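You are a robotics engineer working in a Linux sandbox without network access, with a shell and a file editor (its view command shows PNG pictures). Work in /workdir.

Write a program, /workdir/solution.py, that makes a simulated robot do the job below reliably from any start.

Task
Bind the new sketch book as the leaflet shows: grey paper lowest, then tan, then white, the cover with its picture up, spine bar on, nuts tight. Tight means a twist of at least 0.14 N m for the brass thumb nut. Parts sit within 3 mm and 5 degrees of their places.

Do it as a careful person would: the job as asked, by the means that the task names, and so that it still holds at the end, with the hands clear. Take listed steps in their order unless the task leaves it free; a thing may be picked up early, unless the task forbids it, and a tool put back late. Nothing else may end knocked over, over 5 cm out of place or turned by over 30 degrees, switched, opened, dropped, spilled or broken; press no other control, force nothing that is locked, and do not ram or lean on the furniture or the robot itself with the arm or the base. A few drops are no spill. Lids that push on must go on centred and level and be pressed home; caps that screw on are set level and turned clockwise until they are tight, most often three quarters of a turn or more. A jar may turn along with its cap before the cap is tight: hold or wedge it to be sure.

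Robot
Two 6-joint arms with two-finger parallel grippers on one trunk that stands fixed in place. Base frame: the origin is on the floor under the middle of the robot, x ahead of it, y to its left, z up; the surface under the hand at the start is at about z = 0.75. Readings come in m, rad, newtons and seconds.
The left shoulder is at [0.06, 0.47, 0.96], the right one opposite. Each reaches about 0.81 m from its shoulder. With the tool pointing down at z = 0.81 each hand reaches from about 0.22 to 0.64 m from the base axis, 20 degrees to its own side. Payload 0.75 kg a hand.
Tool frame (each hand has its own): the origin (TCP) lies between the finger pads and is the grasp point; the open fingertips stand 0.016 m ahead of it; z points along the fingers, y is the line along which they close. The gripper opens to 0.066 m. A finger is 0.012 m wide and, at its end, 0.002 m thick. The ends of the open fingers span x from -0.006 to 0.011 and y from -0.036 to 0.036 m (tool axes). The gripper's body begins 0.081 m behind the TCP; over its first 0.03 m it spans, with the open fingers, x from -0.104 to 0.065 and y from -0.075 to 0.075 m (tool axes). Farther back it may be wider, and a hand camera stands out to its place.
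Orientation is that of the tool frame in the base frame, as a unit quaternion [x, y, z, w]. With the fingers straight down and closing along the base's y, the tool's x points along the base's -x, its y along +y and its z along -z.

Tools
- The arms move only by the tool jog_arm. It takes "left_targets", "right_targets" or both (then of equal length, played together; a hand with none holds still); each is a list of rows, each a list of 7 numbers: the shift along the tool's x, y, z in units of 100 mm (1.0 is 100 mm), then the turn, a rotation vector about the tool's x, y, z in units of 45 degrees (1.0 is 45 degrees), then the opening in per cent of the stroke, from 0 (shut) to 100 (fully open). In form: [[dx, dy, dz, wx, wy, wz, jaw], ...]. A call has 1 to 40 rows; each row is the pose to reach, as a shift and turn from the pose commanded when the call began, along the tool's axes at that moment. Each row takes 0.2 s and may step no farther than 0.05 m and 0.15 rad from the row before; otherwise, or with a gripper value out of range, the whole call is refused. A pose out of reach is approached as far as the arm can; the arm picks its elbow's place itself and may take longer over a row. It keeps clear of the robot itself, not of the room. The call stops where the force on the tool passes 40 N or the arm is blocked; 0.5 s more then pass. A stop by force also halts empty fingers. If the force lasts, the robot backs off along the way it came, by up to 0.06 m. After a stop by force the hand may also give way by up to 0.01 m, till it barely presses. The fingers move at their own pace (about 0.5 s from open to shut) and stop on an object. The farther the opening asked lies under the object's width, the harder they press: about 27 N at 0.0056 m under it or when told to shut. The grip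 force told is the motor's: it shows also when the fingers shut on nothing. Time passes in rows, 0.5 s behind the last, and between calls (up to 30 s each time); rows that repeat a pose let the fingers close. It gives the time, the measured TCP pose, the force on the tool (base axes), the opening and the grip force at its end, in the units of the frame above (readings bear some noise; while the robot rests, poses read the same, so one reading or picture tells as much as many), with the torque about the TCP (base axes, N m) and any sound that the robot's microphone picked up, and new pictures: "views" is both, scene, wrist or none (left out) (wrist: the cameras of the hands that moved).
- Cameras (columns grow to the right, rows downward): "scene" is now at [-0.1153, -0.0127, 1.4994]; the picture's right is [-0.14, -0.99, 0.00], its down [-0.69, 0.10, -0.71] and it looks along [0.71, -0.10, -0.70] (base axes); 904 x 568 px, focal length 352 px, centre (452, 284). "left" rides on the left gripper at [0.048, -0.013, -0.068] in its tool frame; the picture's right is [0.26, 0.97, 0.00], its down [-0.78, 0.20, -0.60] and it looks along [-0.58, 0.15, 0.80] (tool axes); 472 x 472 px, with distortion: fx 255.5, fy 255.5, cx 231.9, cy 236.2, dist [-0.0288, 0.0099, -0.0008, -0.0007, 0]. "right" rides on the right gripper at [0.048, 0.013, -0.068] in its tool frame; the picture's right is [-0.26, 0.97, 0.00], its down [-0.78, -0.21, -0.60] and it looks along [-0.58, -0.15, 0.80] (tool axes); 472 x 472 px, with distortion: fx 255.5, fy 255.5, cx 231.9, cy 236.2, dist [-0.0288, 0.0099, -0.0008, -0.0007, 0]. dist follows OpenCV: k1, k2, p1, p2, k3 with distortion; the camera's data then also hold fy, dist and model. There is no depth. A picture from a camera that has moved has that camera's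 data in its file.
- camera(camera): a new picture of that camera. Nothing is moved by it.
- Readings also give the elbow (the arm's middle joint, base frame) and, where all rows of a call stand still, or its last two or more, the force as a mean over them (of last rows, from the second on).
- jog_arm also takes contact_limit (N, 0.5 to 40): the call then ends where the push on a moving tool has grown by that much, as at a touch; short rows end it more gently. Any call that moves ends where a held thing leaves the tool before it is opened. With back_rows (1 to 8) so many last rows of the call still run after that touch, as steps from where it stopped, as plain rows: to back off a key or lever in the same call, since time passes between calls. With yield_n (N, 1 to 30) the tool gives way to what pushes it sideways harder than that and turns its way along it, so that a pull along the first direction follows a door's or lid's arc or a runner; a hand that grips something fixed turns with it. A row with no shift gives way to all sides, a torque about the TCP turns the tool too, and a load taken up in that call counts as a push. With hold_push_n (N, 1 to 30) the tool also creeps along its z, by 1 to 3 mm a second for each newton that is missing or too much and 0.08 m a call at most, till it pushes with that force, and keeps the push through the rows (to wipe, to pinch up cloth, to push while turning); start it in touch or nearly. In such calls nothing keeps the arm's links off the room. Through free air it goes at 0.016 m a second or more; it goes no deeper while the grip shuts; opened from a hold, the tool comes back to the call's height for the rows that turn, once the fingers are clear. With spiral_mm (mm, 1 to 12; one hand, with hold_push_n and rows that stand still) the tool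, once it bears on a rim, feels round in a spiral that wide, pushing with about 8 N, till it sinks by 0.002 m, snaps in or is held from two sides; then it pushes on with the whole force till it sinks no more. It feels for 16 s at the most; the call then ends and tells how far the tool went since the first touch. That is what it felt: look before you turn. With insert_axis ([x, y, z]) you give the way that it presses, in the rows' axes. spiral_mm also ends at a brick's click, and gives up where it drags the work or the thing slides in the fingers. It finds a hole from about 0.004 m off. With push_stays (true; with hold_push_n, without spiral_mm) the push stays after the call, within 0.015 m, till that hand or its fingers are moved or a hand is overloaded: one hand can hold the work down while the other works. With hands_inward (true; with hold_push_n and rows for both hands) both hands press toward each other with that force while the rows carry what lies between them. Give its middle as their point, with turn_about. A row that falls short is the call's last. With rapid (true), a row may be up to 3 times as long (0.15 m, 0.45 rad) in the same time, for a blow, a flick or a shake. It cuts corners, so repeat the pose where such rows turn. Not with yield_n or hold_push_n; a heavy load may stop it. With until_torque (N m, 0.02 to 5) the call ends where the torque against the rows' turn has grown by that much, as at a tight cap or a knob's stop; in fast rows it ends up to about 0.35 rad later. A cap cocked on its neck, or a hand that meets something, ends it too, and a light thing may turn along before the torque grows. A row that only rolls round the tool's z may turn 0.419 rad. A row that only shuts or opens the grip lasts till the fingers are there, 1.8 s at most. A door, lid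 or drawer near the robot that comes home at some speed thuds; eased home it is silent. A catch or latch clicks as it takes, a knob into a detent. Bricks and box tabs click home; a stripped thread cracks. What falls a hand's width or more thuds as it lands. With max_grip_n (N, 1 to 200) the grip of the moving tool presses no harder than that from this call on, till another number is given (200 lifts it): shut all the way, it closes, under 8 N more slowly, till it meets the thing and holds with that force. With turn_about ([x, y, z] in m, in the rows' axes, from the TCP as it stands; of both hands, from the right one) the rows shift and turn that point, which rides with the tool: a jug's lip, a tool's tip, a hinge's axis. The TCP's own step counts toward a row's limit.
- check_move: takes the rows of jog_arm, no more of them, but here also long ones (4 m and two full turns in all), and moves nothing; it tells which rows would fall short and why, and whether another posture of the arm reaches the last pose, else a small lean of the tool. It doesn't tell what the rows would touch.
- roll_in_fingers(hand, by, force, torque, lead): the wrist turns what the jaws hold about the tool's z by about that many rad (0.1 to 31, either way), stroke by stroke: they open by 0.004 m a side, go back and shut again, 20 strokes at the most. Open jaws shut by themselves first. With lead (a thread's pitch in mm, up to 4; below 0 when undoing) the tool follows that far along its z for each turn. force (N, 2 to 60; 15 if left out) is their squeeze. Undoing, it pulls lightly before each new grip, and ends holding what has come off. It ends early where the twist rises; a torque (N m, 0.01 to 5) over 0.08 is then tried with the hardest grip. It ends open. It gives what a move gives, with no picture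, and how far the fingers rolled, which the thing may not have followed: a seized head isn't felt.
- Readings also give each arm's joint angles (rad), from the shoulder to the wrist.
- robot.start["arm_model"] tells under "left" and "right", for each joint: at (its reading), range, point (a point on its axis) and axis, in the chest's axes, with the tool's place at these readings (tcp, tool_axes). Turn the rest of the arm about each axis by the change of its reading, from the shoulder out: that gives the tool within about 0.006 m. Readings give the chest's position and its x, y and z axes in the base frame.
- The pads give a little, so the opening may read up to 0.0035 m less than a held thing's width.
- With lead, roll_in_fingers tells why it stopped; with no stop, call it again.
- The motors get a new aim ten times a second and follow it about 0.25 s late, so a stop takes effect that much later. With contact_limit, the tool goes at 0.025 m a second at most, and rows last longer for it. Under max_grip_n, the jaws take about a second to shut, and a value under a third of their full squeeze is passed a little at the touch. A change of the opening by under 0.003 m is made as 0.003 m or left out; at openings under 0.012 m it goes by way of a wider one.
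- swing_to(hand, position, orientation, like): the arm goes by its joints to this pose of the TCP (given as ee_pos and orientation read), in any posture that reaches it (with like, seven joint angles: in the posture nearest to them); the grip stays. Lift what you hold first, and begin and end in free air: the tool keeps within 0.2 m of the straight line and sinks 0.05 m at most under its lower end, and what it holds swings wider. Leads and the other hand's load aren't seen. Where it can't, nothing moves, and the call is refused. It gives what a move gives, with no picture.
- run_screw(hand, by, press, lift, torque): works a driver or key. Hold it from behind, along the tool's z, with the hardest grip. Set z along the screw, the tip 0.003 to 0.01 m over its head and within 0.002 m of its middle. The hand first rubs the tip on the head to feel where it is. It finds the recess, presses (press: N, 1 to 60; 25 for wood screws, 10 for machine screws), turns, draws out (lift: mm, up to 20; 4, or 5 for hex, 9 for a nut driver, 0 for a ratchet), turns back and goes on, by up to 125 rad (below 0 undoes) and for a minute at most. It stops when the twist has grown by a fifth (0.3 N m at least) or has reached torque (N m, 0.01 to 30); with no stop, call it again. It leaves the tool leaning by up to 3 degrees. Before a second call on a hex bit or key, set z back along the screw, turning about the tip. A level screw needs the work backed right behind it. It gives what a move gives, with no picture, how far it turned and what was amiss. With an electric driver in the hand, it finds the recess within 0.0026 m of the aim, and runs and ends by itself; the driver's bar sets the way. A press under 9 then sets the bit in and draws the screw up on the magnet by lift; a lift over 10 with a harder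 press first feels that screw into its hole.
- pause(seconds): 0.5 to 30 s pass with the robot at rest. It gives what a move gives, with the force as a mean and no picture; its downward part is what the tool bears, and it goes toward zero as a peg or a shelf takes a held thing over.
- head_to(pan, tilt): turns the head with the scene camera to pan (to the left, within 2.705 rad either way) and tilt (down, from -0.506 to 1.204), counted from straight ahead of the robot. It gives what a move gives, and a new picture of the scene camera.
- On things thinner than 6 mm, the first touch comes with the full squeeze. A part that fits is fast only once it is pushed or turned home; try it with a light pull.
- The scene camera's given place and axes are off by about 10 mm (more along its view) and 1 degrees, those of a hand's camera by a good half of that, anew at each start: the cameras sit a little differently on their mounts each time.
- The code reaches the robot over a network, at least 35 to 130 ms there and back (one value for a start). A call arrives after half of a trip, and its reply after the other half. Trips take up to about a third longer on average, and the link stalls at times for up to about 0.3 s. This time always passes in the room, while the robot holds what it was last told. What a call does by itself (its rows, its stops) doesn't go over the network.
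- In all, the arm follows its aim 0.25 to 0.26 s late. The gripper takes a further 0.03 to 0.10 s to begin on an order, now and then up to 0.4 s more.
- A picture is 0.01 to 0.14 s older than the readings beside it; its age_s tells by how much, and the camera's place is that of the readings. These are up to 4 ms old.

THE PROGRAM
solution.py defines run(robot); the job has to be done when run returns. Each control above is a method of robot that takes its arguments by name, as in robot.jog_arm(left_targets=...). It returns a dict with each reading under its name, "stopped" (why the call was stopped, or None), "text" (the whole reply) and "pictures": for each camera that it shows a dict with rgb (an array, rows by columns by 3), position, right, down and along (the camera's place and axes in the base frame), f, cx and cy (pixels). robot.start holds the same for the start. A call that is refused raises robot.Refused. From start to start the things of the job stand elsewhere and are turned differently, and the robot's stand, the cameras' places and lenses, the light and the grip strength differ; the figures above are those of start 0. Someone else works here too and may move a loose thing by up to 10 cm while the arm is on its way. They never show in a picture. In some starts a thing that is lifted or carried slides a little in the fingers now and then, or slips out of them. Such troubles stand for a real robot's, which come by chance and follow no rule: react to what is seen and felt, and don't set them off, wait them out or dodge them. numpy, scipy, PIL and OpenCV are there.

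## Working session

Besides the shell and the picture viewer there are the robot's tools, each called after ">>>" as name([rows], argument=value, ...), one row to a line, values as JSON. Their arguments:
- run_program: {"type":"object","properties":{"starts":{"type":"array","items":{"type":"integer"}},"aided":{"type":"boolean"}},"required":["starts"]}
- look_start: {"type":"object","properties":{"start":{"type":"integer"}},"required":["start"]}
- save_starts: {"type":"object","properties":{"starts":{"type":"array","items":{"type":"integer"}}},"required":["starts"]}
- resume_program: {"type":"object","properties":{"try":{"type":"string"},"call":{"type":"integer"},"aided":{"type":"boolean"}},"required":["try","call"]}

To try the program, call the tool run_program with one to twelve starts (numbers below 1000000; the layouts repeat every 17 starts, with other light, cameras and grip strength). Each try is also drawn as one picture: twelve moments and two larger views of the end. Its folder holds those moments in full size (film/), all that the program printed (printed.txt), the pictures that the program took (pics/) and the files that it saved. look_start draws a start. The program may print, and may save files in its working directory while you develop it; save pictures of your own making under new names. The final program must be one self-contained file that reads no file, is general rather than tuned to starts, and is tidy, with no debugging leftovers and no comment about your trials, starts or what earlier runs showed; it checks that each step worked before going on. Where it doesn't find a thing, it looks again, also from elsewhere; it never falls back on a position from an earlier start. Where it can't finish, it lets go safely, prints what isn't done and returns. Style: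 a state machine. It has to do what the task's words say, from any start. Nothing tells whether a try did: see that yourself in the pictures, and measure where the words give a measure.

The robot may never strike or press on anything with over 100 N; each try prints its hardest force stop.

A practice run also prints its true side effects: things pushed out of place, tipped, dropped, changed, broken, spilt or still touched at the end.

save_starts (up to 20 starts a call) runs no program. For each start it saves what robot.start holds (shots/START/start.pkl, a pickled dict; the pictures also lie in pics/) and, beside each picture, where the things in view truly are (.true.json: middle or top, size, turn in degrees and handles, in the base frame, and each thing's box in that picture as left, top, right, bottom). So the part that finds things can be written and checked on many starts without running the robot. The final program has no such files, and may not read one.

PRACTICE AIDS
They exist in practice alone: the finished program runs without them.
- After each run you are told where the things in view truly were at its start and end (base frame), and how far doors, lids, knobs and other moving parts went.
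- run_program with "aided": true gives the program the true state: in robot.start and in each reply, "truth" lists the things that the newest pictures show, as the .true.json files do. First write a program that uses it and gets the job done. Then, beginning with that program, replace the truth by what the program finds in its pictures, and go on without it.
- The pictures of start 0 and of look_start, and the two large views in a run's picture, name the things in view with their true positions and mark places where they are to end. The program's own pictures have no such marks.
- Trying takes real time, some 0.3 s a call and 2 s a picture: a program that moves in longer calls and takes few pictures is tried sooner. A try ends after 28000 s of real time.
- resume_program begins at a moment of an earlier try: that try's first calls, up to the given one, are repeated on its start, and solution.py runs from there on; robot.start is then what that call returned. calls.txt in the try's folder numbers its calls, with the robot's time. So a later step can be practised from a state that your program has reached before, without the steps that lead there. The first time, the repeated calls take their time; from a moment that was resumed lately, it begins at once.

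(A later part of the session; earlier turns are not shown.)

```bash
cd /workdir && wc -l src/*.py dev/*.py && cat src/a_geo.py src/d_model.py
```

```text
    92 src/a_geo.py
   290 src/c_vision.py
   116 src/d_model.py
   343 src/e_hand.py
   126 src/f_search.py
   520 src/g_job.py
    67 dev/arm.py
    47 dev/base.py
    14 dev/crop.py
    15 dev/draw.py
    25 dev/e1.py
    38 dev/e10.py
    30 dev/e11.py
    29 dev/e2.py
    43 dev/e3.py
    21 dev/e4.py
    19 dev/e5.py
    26 dev/e6.py
     8 dev/e7.py
    41 dev/e8.py
    43 dev/e9.py
     4 dev/embed.py
    71 dev/fing.py
    40 dev/kin.py
     5 dev/lib.py
    21 dev/lint.py
    15 dev/mont.py
     4 dev/mv.py
    12 dev/n1.py
    18 dev/n10.py
    14 dev/n11.py
    14 dev/n12.py
     9 dev/n13.py
    17 dev/n2.py
    18 dev/n3.py
     9 dev/n4.py
    37 dev/n5.py
    44 dev/n6.py
    14 dev/n7.py
    20 dev/n8.py
    15 dev/n9.py
     8 dev/pk.py
    11 dev/reg.py
    21 dev/show.py
     4 dev/st.py
    28 dev/t0.py
    40 dev/t1.py
    62 dev/t2.py
    21 dev/t3.py
    16 dev/t4.py
    14 dev/t5.py
    13 dev/t6.py
     8 dev/t7.py
    16 dev/t8.py
    65 dev/vis0.py
    57 dev/x1.py
     8 dev/x2.py
     9 dev/x3.py
    54 dev/z_debug.py
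  2809 total
import functools
import itertools
import math
from dataclasses import dataclass, field

import cv2
import numpy as np
from scipy.spatial import ConvexHull
from scipy.spatial.transform import Rotation

# ---------------------------------------------------------------- geometry
# Poses are 4 x 4 matrices. A twist is [shift, rotation vector].

X, Y, Z = np.eye(3)
DEG = math.pi / 180
inv = np.linalg.inv
norm = np.linalg.norm


def pose(p=(0, 0, 0), R=np.eye(3)):
    T = np.eye(4)
    T[:3, :3], T[:3, 3] = R, p
    return T


def rot(v):
    return Rotation.from_rotvec(np.array(v, float)).as_matrix()


def rotvec(R):
    return Rotation.from_matrix(R[:3, :3]).as_rotvec()


def turned(axis, degrees):
    return pose(R=rot(np.asarray(axis) * degrees * DEG))


def shifted(x=0.0, y=0.0, z=0.0):
    return pose((x, y, z))


def from_twist(v):
    return pose(v[:3], rot(v[3:]))


def to_twist(T):
    return np.r_[T[:3, 3], rotvec(T)]


def apply(T, points):
    return np.asarray(points) @ T[:3, :3].T + T[:3, 3]


def unit(v):
    return v / (norm(v, axis=-1, keepdims=True) + 1e-12)


def upright(R):
    """The rotation nearest to a matrix."""
    U, _, V = np.linalg.svd(R)
    return U @ V


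def heading(T):
    """Degrees by which a pose is turned about the vertical."""
    return math.atan2(T[1, 0], T[0, 0]) / DEG


def lean(T):
    """Degrees between a pose's z and the vertical."""
    return math.acos(np.clip(T[2, 2], -1, 1)) / DEG


def level(T, z=None):
    """A pose without its lean."""
    return shifted(T[0, 3], T[1, 3], T[2, 3] if z is None else z) @ turned(Z, heading(T))


def spread(shift, degrees):
    """Standard deviations of a twist, as the columns of a matrix."""
    sigma = np.r_[np.ones(3) * shift, np.ones(3) * degrees * DEG]
    return np.diag(sigma)[:, sigma > 0]


def adjoint(T):
    """Carries a twist from the frame T into the frame that T is given in."""
    A = np.zeros((6, 6))
    A[:3, :3] = A[3:, 3:] = T[:3, :3]
    A[:3, 3:] = np.cross(T[:3, 3], T[:3, :3].T).T
    return A


# ------------------------------------------------------------------ the kit
# The board's frame: origin on the board's top under the middle of the jig,
# x away from the robot, y towards the posts, z up.

WOOD, BEECH, WALNUT = (165, 148, 112), (160, 122, 88), (120, 82, 65)
DARK, BRASS, RUBBER = (50, 50, 56), (150, 115, 30), (45, 45, 45)

TABLE_Z, BACK_Z, WALL_Z, TIP_Z = -0.012, 0.027, 0.0315, 0.060
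POST_X, POST_Y, POST_R, HOLE_R = (-0.047, 0.0, 0.047), 0.081, 0.0024, 0.0033
RACK_X, RACK_Z, SLOTS_Y = -0.010, 0.005, (-0.205, -0.250, -0.2935, -0.340)
RACK_PLAY = spread([0.002, 0.002, 0.003], [1, 0.7, 0.7])

BOARD = [
    block((-0.170, 0.350), (-0.385, 0.315), (TABLE_Z, 0), WOOD),
    block((-0.0762, 0.0762), (-0.0494, 0.1033), (0, 0.024), BEECH),
    block((-0.0763, 0.0763), (0.0955, 0.1037), (0.024, WALL_Z), BEECH),
    *(block((s * 0.0685, s * 0.0763), (-0.048, 0.1037), (0.024, WALL_Z), BEECH) for s in (-1, 1)),
    *(block((x - 0.005, x + 0.005), (0.150, 0.200), (0, 0.010), BEECH) for x in (-0.034, 0.014)),
]
TABLE = block((-0.20, 0.60), (-1.2, 0.6), (-0.04, TABLE_Z), (155, 162, 165))
LEAFLET = Solid(shifted(0.155, -0.035) @ turned(Y, 23.5) @ shifted(0.001, 0, 0.145), (0.002, 0.42, 0.29), (195, 195, 198))
SURROUNDINGS = [
    TABLE, LEAFLET,
    *(block((x - 0.0067, x + 0.0067), (-0.3535, -0.1915), (0, 0.031), WALNUT) for x in (-0.0335, 0.0135)),
    # the jig's inner faces lie in shadow
    block((-0.0684, 0.0684), (0.0952, 0.0954), (0.024, WALL_Z), DARK),
    *(block((s * 0.0682, s * 0.0684), (-0.048, 0.0954), (0.024, WALL_Z), DARK) for s in (-1, 1)),
    block((-0.0684, 0.0684), (-0.048, 0.0954), (0.024, 0.0242), DARK),
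]
BACK_COVER = block((-0.0675, 0.0675), (-0.095, 0.095), (0.024, BACK_Z), DARK)


def posts(low, high, places=POST_X):
    return [Solid(shifted(x, POST_Y, (low + high) / 2), (2 * POST_R, 2 * POST_R, high - low), BRASS, True)
            for x in places]


@dataclass
class Part:
    """A flat part with three holes. Its frame: origin under the middle hole, z up, x along the holes."""
    name: str
    size: tuple
    colour: tuple
    hole_y: float              # of the holes, from the part's middle

    @property
    def solid(self):
        holes = tuple((x, self.hole_y, HOLE_R) for x in POST_X)
        return Solid(shifted(0, -self.hole_y, self.size[2] / 2), self.size, self.colour, holes=holes)

    def in_rack(self, slot_y):
        above_foot = self.size[1] / 2 - self.hole_y
        return shifted(RACK_X, slot_y - self.size[2] / 2, RACK_Z + above_foot) @ turned(X, -90)


GREY = Part("grey paper", (0.131, 0.186, 0.005), (130, 132, 140), 0.079)
TAN = Part("tan paper", (0.131, 0.186, 0.005), (170, 138, 88), 0.079)
WHITE = Part("white paper", (0.131, 0.186, 0.005), (195, 195, 193), 0.079)
COVER = Part("front cover", (0.135, 0.190, 0.003), DARK, 0.081)
BAR = Part("spine bar", (0.135, 0.024, 0.008), WALNUT, 0.0)
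PICTURE = block((-0.0357, 0.0357), (-0.1435, -0.0434), (0.003, 0.0034), (190, 200, 210))    # in the cover's frame
PLATES = (GREY, TAN, WHITE, COVER)
PARTS = (*PLATES, BAR)

# The nut's frame: origin in its middle, z towards its closed top.
NUT = [Solid(shifted(z=0.0021), (0.0198, 0.0198, 0.0076), BRASS, True, ((0, 0, 0.0094),)),
       Solid(shifted(z=-0.00385), (0.0128, 0.0128, 0.0043), BRASS, True, ((0, 0, 0.0028),))]
NUT_RESTS = {0: 0.006, 40: 0.009, 85: 0.010, 180: 0.006}    # how a nut can lie: its lean -> height of its middle


class Finger:
    """One finger in the tool's frame, as a convex solid with three edges that show well."""
    CORNERS = np.array([[0.0092, 0, 0.016], [-0.0006, 0, 0.016], [-0.0189, 0.0049, -0.035],
                        [0.0092, 0.002, 0.016], [0.0149, 0.0139, -0.012], [0.0200, 0.0246, -0.037],
                        [0.0200, 0.0051, -0.037], [-0.0189, 0.0246, -0.035]])
    round, colour = False, RUBBER

    def __init__(self, corners):
        self.corners = corners

    @classmethod
    def pair(cls, width):
        return [cls((cls.CORNERS + [0, width / 2, 0]) * [1, side, 1]) for side in (-1, 1)]

    def at(self, T):
        return Finger(apply(T, self.corners))

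    def hit(self, rays):
        planes = ConvexHull(self.corners).equations
        towards = rays @ planes[:, :3].T + 1e-12
        reach = -planes[:, 3] / towards
        depth = np.where(towards < 0, reach, 0).max(1)
        depth[depth > np.where(towards > 0, reach, np.inf).min(1)] = np.inf
        return depth, np.zeros_like(rays)

    def outline(self, eye, step=0.0005):
        points, ways = [], []
        for a, b in self.corners[[[0, 1], [1, 2], [3, 4]]]:
            s = np.arange(2 * step, norm(b - a) - 2 * step, step)
            points.append(a + s[:, None] * unit(b - a))
            ways.append(np.tile(unit(b - a) * step, (len(s), 1)))
        return np.vstack(points), np.vstack(ways), np.zeros(sum(map(len, points)), bool)


@functools.cache
def hand_skin(width):
    """Points on the outside of the fingers, the camera, the gripper's body and the wrist, in the tool's frame."""
    share = np.linspace(0, 1, 12)[:, None]
    points = [a + share * (b - a) for finger in Finger.pair(width) for a, b in itertools.combinations(finger.corners, 2)]
    for x, y, z in (((-0.03, 0.03), width / 2 + 0.035, (-0.081, -0.037)), ((0.03, 0.065), 0.035, (-0.081, -0.055)),
                    ((-0.104, 0.065), 0.075, (-0.111, -0.081)), ((-0.04, 0.04), 0.04, (-0.24, -0.111))):
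        axes = [np.linspace(low, high, 2 + int((high - low) / 0.012)) for low, high in (x, (-y, y), z)]
        points.append(np.stack(np.meshgrid(*axes), -1).reshape(-1, 3))
    return np.vstack(points)
```

```bash
cd /workdir && cat src/e_hand.py
```

```text
# ------------------------------------------------------------------ the arms

UPPER_ARM, FOREARM, WRIST = np.array([0.05955, 0, 0.3]), 0.3, 0.1998
LOW = np.array([-3.0, -1.78, 0.06, -3.0, -1.80, -3.0])
HIGH = np.array([3.0, 1.20, 3.05, 3.0, 2.15, 3.0])
ADAPTATION = np.array([0.3, 0.5, 0.5, 0.2, 0.2, 0.2])
REACH = 0.588      # from the shoulder to the wrist, short of the stretched arm
STROKE = 0.066
DOWN = turned(Y, 180)
WRIST_DOWN = np.array([0, 0, 1.5, 0, 1.5, 0])            # the posture for work from above
WRIST_UP = np.array([0.8, 0, 2.5, 1.0, -0.6, -0.6])      # the right arm's posture with a plate


class Trouble(Exception):
    """A step didn't work."""


def forward(q):
    """The tool's pose from the shoulder."""
    upper = rot(Z * q[0]) @ rot(Y * q[1])
    fore = upper @ rot(Y * q[2])
    R = fore @ rot(Z * q[3]) @ rot(Y * q[4]) @ rot(Z * q[5])
    return pose(upper @ UPPER_ARM + fore[:, 2] * FOREARM + R[:, 2] * WRIST, R)


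def backward(T, near):
    """The joint angles for a pose from the shoulder, elbow up, or None."""
    w = T[:3, 3] - T[:3, 2] * WRIST
    upper, kink = norm(UPPER_ARM), math.atan2(UPPER_ARM[0], UPPER_ARM[2])
    cosine = (w @ w - upper ** 2 - FOREARM ** 2) / (2 * upper * FOREARM)
    if abs(cosine) > 0.995:
        return None
    bend = math.acos(cosine)
    waist = math.atan2(w[1], w[0])
    lift = (math.atan2(norm(w[:2]), w[2]) - kink
            - math.atan2(FOREARM * math.sin(bend), upper + FOREARM * cosine))
    M = (rot(Z * waist) @ rot(Y * (lift + bend + kink))).T @ T[:3, :3]
    both = [np.array([waist, lift, bend + kink, math.atan2(s * M[1, 2], s * M[0, 2]),
                      s * math.acos(np.clip(M[2, 2], -1, 1)), math.atan2(s * M[2, 1], -s * M[2, 0])])
            for s in (1, -1)]
    return min(both, key=lambda q: np.abs(q - near)[:5].sum())


def loads(q):
    """Lever arms of the arm's weight at the shoulder, the elbow and the wrist."""
    wrist = forward(q)[:2, 2] @ [math.cos(q[0]), math.sin(q[0])]
    elbow = 0.3 * math.sin(q[1] + q[2]) + 0.06 * wrist
    return np.array([0.474 * math.sin(q[1] + 0.196) + elbow, elbow, wrist])


def dead_band(q):
    """By how much a resting joint's command exceeds its reading: the middle and half the width."""
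    shoulder, elbow, _ = loads(q)
    return (np.array([0, -0.037 * shoulder - 0.003, -0.017 * elbow, 0, 0, 0]),
            np.array([0.0025, 0.005 + 0.024 * abs(shoulder), 0.003 + 0.008 * abs(elbow), 0.002, 0.003, 0.003]))


def between(A, B, step, turn):
    """Poses along the straight way from A to B, without A."""
    twist = to_twist(inv(A) @ B)
    n = max(1, math.ceil(max(norm(twist[:3]) / step, norm(twist[3:]) / turn)))
    return [A @ from_twist(twist * k / n) for k in range(1, n + 1)]


class Link:
    """The robot with its newest readings."""

    def __init__(self, robot):
        self.robot, self.now = robot, dict(robot.start)

    def call(self, name, **arguments):
        try:
            reply = getattr(self.robot, name)(**arguments)
        except self.robot.Refused as refusal:
            raise Trouble(f"{name} was refused: {refusal}")
        self.now.update(reply)
        return reply

    def view(self, camera):
        return View(self.call("camera", camera=camera)["pictures"][camera])


class Hand:
    """One arm. It is moved in the board's frame and learns its own errors from its camera.

    The errors are a Kalman filter's state: the joints' offsets, their sag, the
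    board's place and the camera's seat.
    """
    JOINTS, SAG, BOARD, SEAT = slice(0, 6), slice(6, 9), slice(9, 15), slice(15, 21)

    def __init__(self, link, side):
        self.link, self.side = link, side
        s = 1 if side == "left" else -1
        self.signs = np.array([-s, 1, 1, -s, 1, -s])
        self.shoulder = shifted(0.06, 0.47 * s, 0.96)
        along, right = np.array([-0.5764, 0.153 * s, 0.8027]), np.array([0.2562 * s, 0.9666, 0])
        self.seat = pose((0.0476, -0.0127 * s, -0.068), upright(np.c_[right, np.cross(along, right), along]))
        self.board = np.eye(4)
        self.errors = np.zeros(21)
        self.doubt = np.diag(np.r_[np.array([0.5, 0.7, 0.7, 1.2, 1.2, 3.5, 0.5, 0.5, 0.3]) * DEG,
                                   0.015, 0.015, 0.003, np.array([0.15, 0.15, 1.2]) * DEG,
                                   0.004, 0.004, 0.006, np.full(3, 0.35 * DEG)] ** 2)
        self.forget_command()
        self.jaw = min(100.0, self.width / STROKE * 100)

    # ---- where it is

    @property
    def angles(self):
        return np.array(self.link.now[self.side + "_joint angles"])[[0, 1, 3, 4, 5, 6]] * self.signs

    @property
    def width(self):
        return self.link.now[self.side + "_grip_width"]

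    def bent(self, q, errors):
        return errors[self.JOINTS] + np.insert(errors[self.SAG] * loads(q), [0, 2, 3], 0)

    def root(self, errors):
        return inv(self.board @ from_twist(errors[self.BOARD])) @ self.shoulder

    def tool_at(self, q, errors):
        return self.root(errors) @ forward(q + self.bent(q, errors))

    @property
    def tool(self):
        return self.tool_at(self.angles, self.errors)

    @property
    def mount(self):
        return self.seat @ from_twist(self.errors[self.SEAT])

    @property
    def camera(self):
        return self.tool @ self.mount

    def solve(self, T, near=WRIST_DOWN, roll=None):
        """The readings at which the tool truly has the pose T (but for its roll, if given), or None."""
        q = backward(inv(self.root(self.errors)) @ T, near)
        if q is None:
            return None
        q = q - self.bent(q, self.errors)
        q[5] = (q[5] + math.pi) % (2 * math.pi) - math.pi if roll is None else roll
        return q if (q > LOW).all() and (q < HIGH).all() else None

    def stretch(self, T):
        """How far the wrist is from the shoulder with the tool at T."""
        return norm(T[:3, 3] - T[:3, 2] * WRIST - self.root(self.errors)[:3, 3])

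    def within_reach(self, T):
        """The pose T, leaning back towards the shoulder as far as the arm needs."""
        axis = unit(np.cross(T[:3, 3] - self.root(self.errors)[:3, 3], Z))
        leaning = (pose(T[:3, 3], rot(axis * degrees * DEG) @ T[:3, :3]) for degrees in range(45))
        return next((U for U in leaning if self.stretch(U) < REACH), T)

    def outwards(self, place):
        """The heading from the shoulder to a place, in degrees."""
        x, y = place[:2] - self.root(self.errors)[:2, 3]
        return math.atan2(y, x) / DEG

    def fits(self, T, obstacles, width, room=0.0015):
        """Whether the arm reaches T from above and the hand has room there."""
        if self.stretch(T) > REACH or self.solve(T) is None:
            return False
        points = apply(T, hand_skin(width))
        return all(solid.distance(points).min() > room for solid in obstacles)

    # ---- what it sees

    def look(self):
        view = self.link.view(self.side)
        view.pose = self.camera
        for finger in placed(inv(self.mount), Finger.pair(self.width)):
            corners = finger.corners[:, :2] / np.maximum(finger.corners[:, 2:], 0.004) * view.focal + view.centre
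            tip = corners[:2].mean(0)
            outline = np.vstack([corners, tip + 4 * (corners[[2, 5]] - tip)])
            cv2.fillConvexPoly(view.mask, cv2.convexHull(outline.astype(np.int32)), 1)
        view.mask = cv2.dilate(view.mask, np.ones((9, 9), np.uint8))
        return view

    def _slopes(self, predict):
        T = predict(self.errors)
        return T, np.array([to_twist(inv(T) @ predict(self.errors + 1e-5 * e)) / 1e-5 for e in np.eye(21)]).T

    def _learn(self, view, model, others, predict, samples, least):
        """Locates a model whose pose in the camera's frame depends on the errors, and updates these."""
        guess, J = self._slopes(predict)
        noise = spread(0.0003, 0.05) ** 2
        fit = locate(view, model, others, guess, np.linalg.cholesky(2 * J @ self.doubt @ J.T + 5 * noise), samples)
        if fit.share < least or fit.count < 40:
            return None
        before, information = self.errors.copy(), fit.information @ inv(np.eye(6) + noise @ fit.information)
        for _ in range(2):
            T, J = self._slopes(predict)
            doubt = inv(inv(self.doubt) + J.T @ information @ J)
            miss = to_twist(inv(T) @ fit.place) + J @ (self.errors - before)
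            self.errors = before + doubt @ J.T @ information @ miss
        self.doubt = doubt
        return fit

    def learn_seat(self, view, scenery):
        """Finds the camera's seat from the fingers' edges."""
        mask, view.mask = view.mask, np.zeros_like(view.mask)
        fit = self._learn(view, Finger.pair(self.width), placed(inv(view.pose), scenery),
                          lambda errors: inv(self.seat @ from_twist(errors[self.SEAT])), 3000, 0.6)
        view.mask = mask
        return fit is not None

    def learn_place(self, view, model, scenery, samples=600):
        """Finds the hand's true pose from a picture of things whose place on the board is known."""
        q, camera = self.angles, view.pose
        fit = self._learn(view, placed(inv(camera), model), placed(inv(camera), scenery), lambda errors: inv(
            self.tool_at(q, errors) @ self.seat @ from_twist(errors[self.SEAT])) @ camera, samples, 0.4)
        if fit:
            view.pose = camera @ inv(fit.place)
        return fit is not None

    # ---- how it moves

    def play(self, commands, **options):
        """Sends joint commands as rows. Returns why the move was stopped, or None."""
        path = [self.command]
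        for q in commands:
            for n in itertools.count(1):
                leg = np.linspace(path[-1], q, n + 1)
                steps = np.array([to_twist(inv(forward(a)) @ forward(b)) for a, b in zip(leg, leg[1:])])
                if max(norm(steps[:, :3], axis=1).max() / 0.045, norm(steps[:, 3:], axis=1).max() / 0.135,
                       np.abs(leg[1] - leg[0]).max() / 0.2) <= 1:
                    break
            path += list(leg[1:])
        for first in range(1, len(path), 40):
            chunk, back = path[first:first + 40], inv(forward(self.command))
            rows = [[*map(float, to_twist(back @ forward(q)) * np.repeat([10, 4 / math.pi], 3)), float(self.jaw)]
                    for q in chunk]
            stopped = self.link.call("jog_arm", **{self.side + "_targets": rows}, **options)["stopped"]
            self.doubt[self.JOINTS, self.JOINTS] += np.diag(np.minimum(np.abs(chunk[-1] - self.command), 0.1) * 0.02) ** 2
            self.command = chunk[-1]
            if stopped:
                self.forget_command()
                return stopped
        return None

    def forget_command(self):
        """Reckons the robot's command anew from the readings, after the robot has changed it by itself."""
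        self.command = self.angles + dead_band(self.angles)[0]
        self.long_moves = 0
        self.slack = np.zeros((2, 6))      # what each joint needs beyond its dead band, going down and going up

    def drive(self, path, **options):
        """Goes through joint angles, with each command set beyond the joint's friction."""
        travel = np.ptp([self.angles, *path], axis=0)
        self.slack *= np.exp(-travel / 0.3)
        commands, last, lead, way = [], self.angles, self.command - self.angles, np.zeros(6, int)
        for q in path:
            moves = np.abs(q - last) > 0.0014
            way = np.where(moves, np.sign(q - last), way).astype(int)
            middle, half = dead_band(q)
            lead = np.where(way == 0, lead, middle + way * half + np.where(way > 0, *self.slack[::-1]))
            last = np.where(moves, q, last)
            commands.append(last + lead)
        stopped = self.play(commands, **options)
        if stopped:
            return stopped
        short = (last - self.angles) * (way != 0)
        if np.abs(short).max() > 0.1:
            self.forget_command()
        elif travel.max() > 0.15:
            self.long_moves += 1
            drift = short * max(0.15, 1 / (self.long_moves + 0.3))
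            self.command, short = self.command - drift, short - drift
        self.slack = np.clip(self.slack + short * np.where([way < 0, way > 0], ADAPTATION, 0.2), -0.015, 0.015)
        return None

    def plan(self, poses, step):
        path, here = [self.angles], self.tool
        for goal in poses:
            for T in between(here, goal, step, step * 3.3):
                path.append(self.solve(T, path[-1]))
                if path[-1] is None:
                    raise Trouble(f"the {self.side} hand can't reach {np.round(T[:3, 3], 3)}")
            here = goal
        return path[1:]

    def swing(self, T):
        """Moves the tool straight to T, while the last joint takes the way that its range leaves."""
        here, path, end = self.tool, [self.angles], self.solve(T)
        if end is None:
            raise Trouble(f"the {self.side} hand can't reach {np.round(T[:3, 3], 3)}")
        bend = unit(np.cross(here[:3, 2], T[:3, 2])) * math.acos(np.clip(here[:3, 2] @ T[:3, 2], -1, 1))
        way = T[:3, 3] - here[:3, 3]
        n = math.ceil(max(norm(way) / 0.035, (norm(bend) + abs(end[5] - path[0][5])) / 0.12, 1))
        for s in np.arange(1, n + 1) / n:
            U = pose(here[:3, 3] + s * way, rot(s * bend) @ here[:3, :3])
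            q = self.solve(U, WRIST_DOWN, (1 - s) * path[0][5] + s * end[5])
            path += [] if q is None else [q]
        self.go(path[1:])

    def go(self, path, **options):
        stopped = self.drive(path, **options)
        if stopped:
            raise Trouble(f"the {self.side} arm was stopped: {stopped}")

    def move(self, *poses, step=0.035, opening=None, **options):
        """Moves the tool along straight lines through poses."""
        if opening is not None:
            self.jaw = min(100.0, opening / STROKE * 100)
        self.go(self.plan(poses, step), **options)

    def settle(self, T, within=0.001, tries=3):
        """Corrects the pose until the tool is at T."""
        for _ in range(tries):
            miss = to_twist(inv(self.tool) @ T)
            if norm(miss[:3]) < within and norm(miss[3:]) < 8 * within:
                return
            self.move(T, step=0.01)

    def lower(self, T, within, tries=4):
        """Comes down to T and corrects the pose sideways, but never upwards."""
        for _ in range(tries):
            self.move(shifted(z=np.clip(self.tool[2, 3] - T[2, 3], -0.002, 0)) @ T, step=0.008)
            miss = (self.tool - T)[:3, 3]
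            if norm(miss[:2]) < within and -0.004 < miss[2] < 0.002:
                return

    def bear_down(self):
        """Lets the shoulder press down lightly, so that the hand doesn't creep upwards."""
        command = self.command.copy()
        command[1] = self.angles[1] + sum(dead_band(self.angles))[1] + 0.006
        self.play([command])

    def roll(self, angle, step=0.4, **options):
        """Turns the last joint alone. Returns why that was stopped, or None."""
        n = math.ceil(abs(angle) / step)
        rows = [[0, 0, 0, 0, 0, float(angle * k / n * 4 / math.pi), float(self.jaw)] for k in range(1, n + 1)]
        stopped = self.link.call("jog_arm", **{self.side + "_targets": rows}, **options)["stopped"]
        self.command = np.r_[self.command[:5], self.angles[5] if stopped else self.command[5] + angle]
        return stopped

    def grip(self, opening, rows=3, **options):
        self.jaw = min(100.0, opening / STROKE * 100)
        self.play([self.command] * rows, **options)
```

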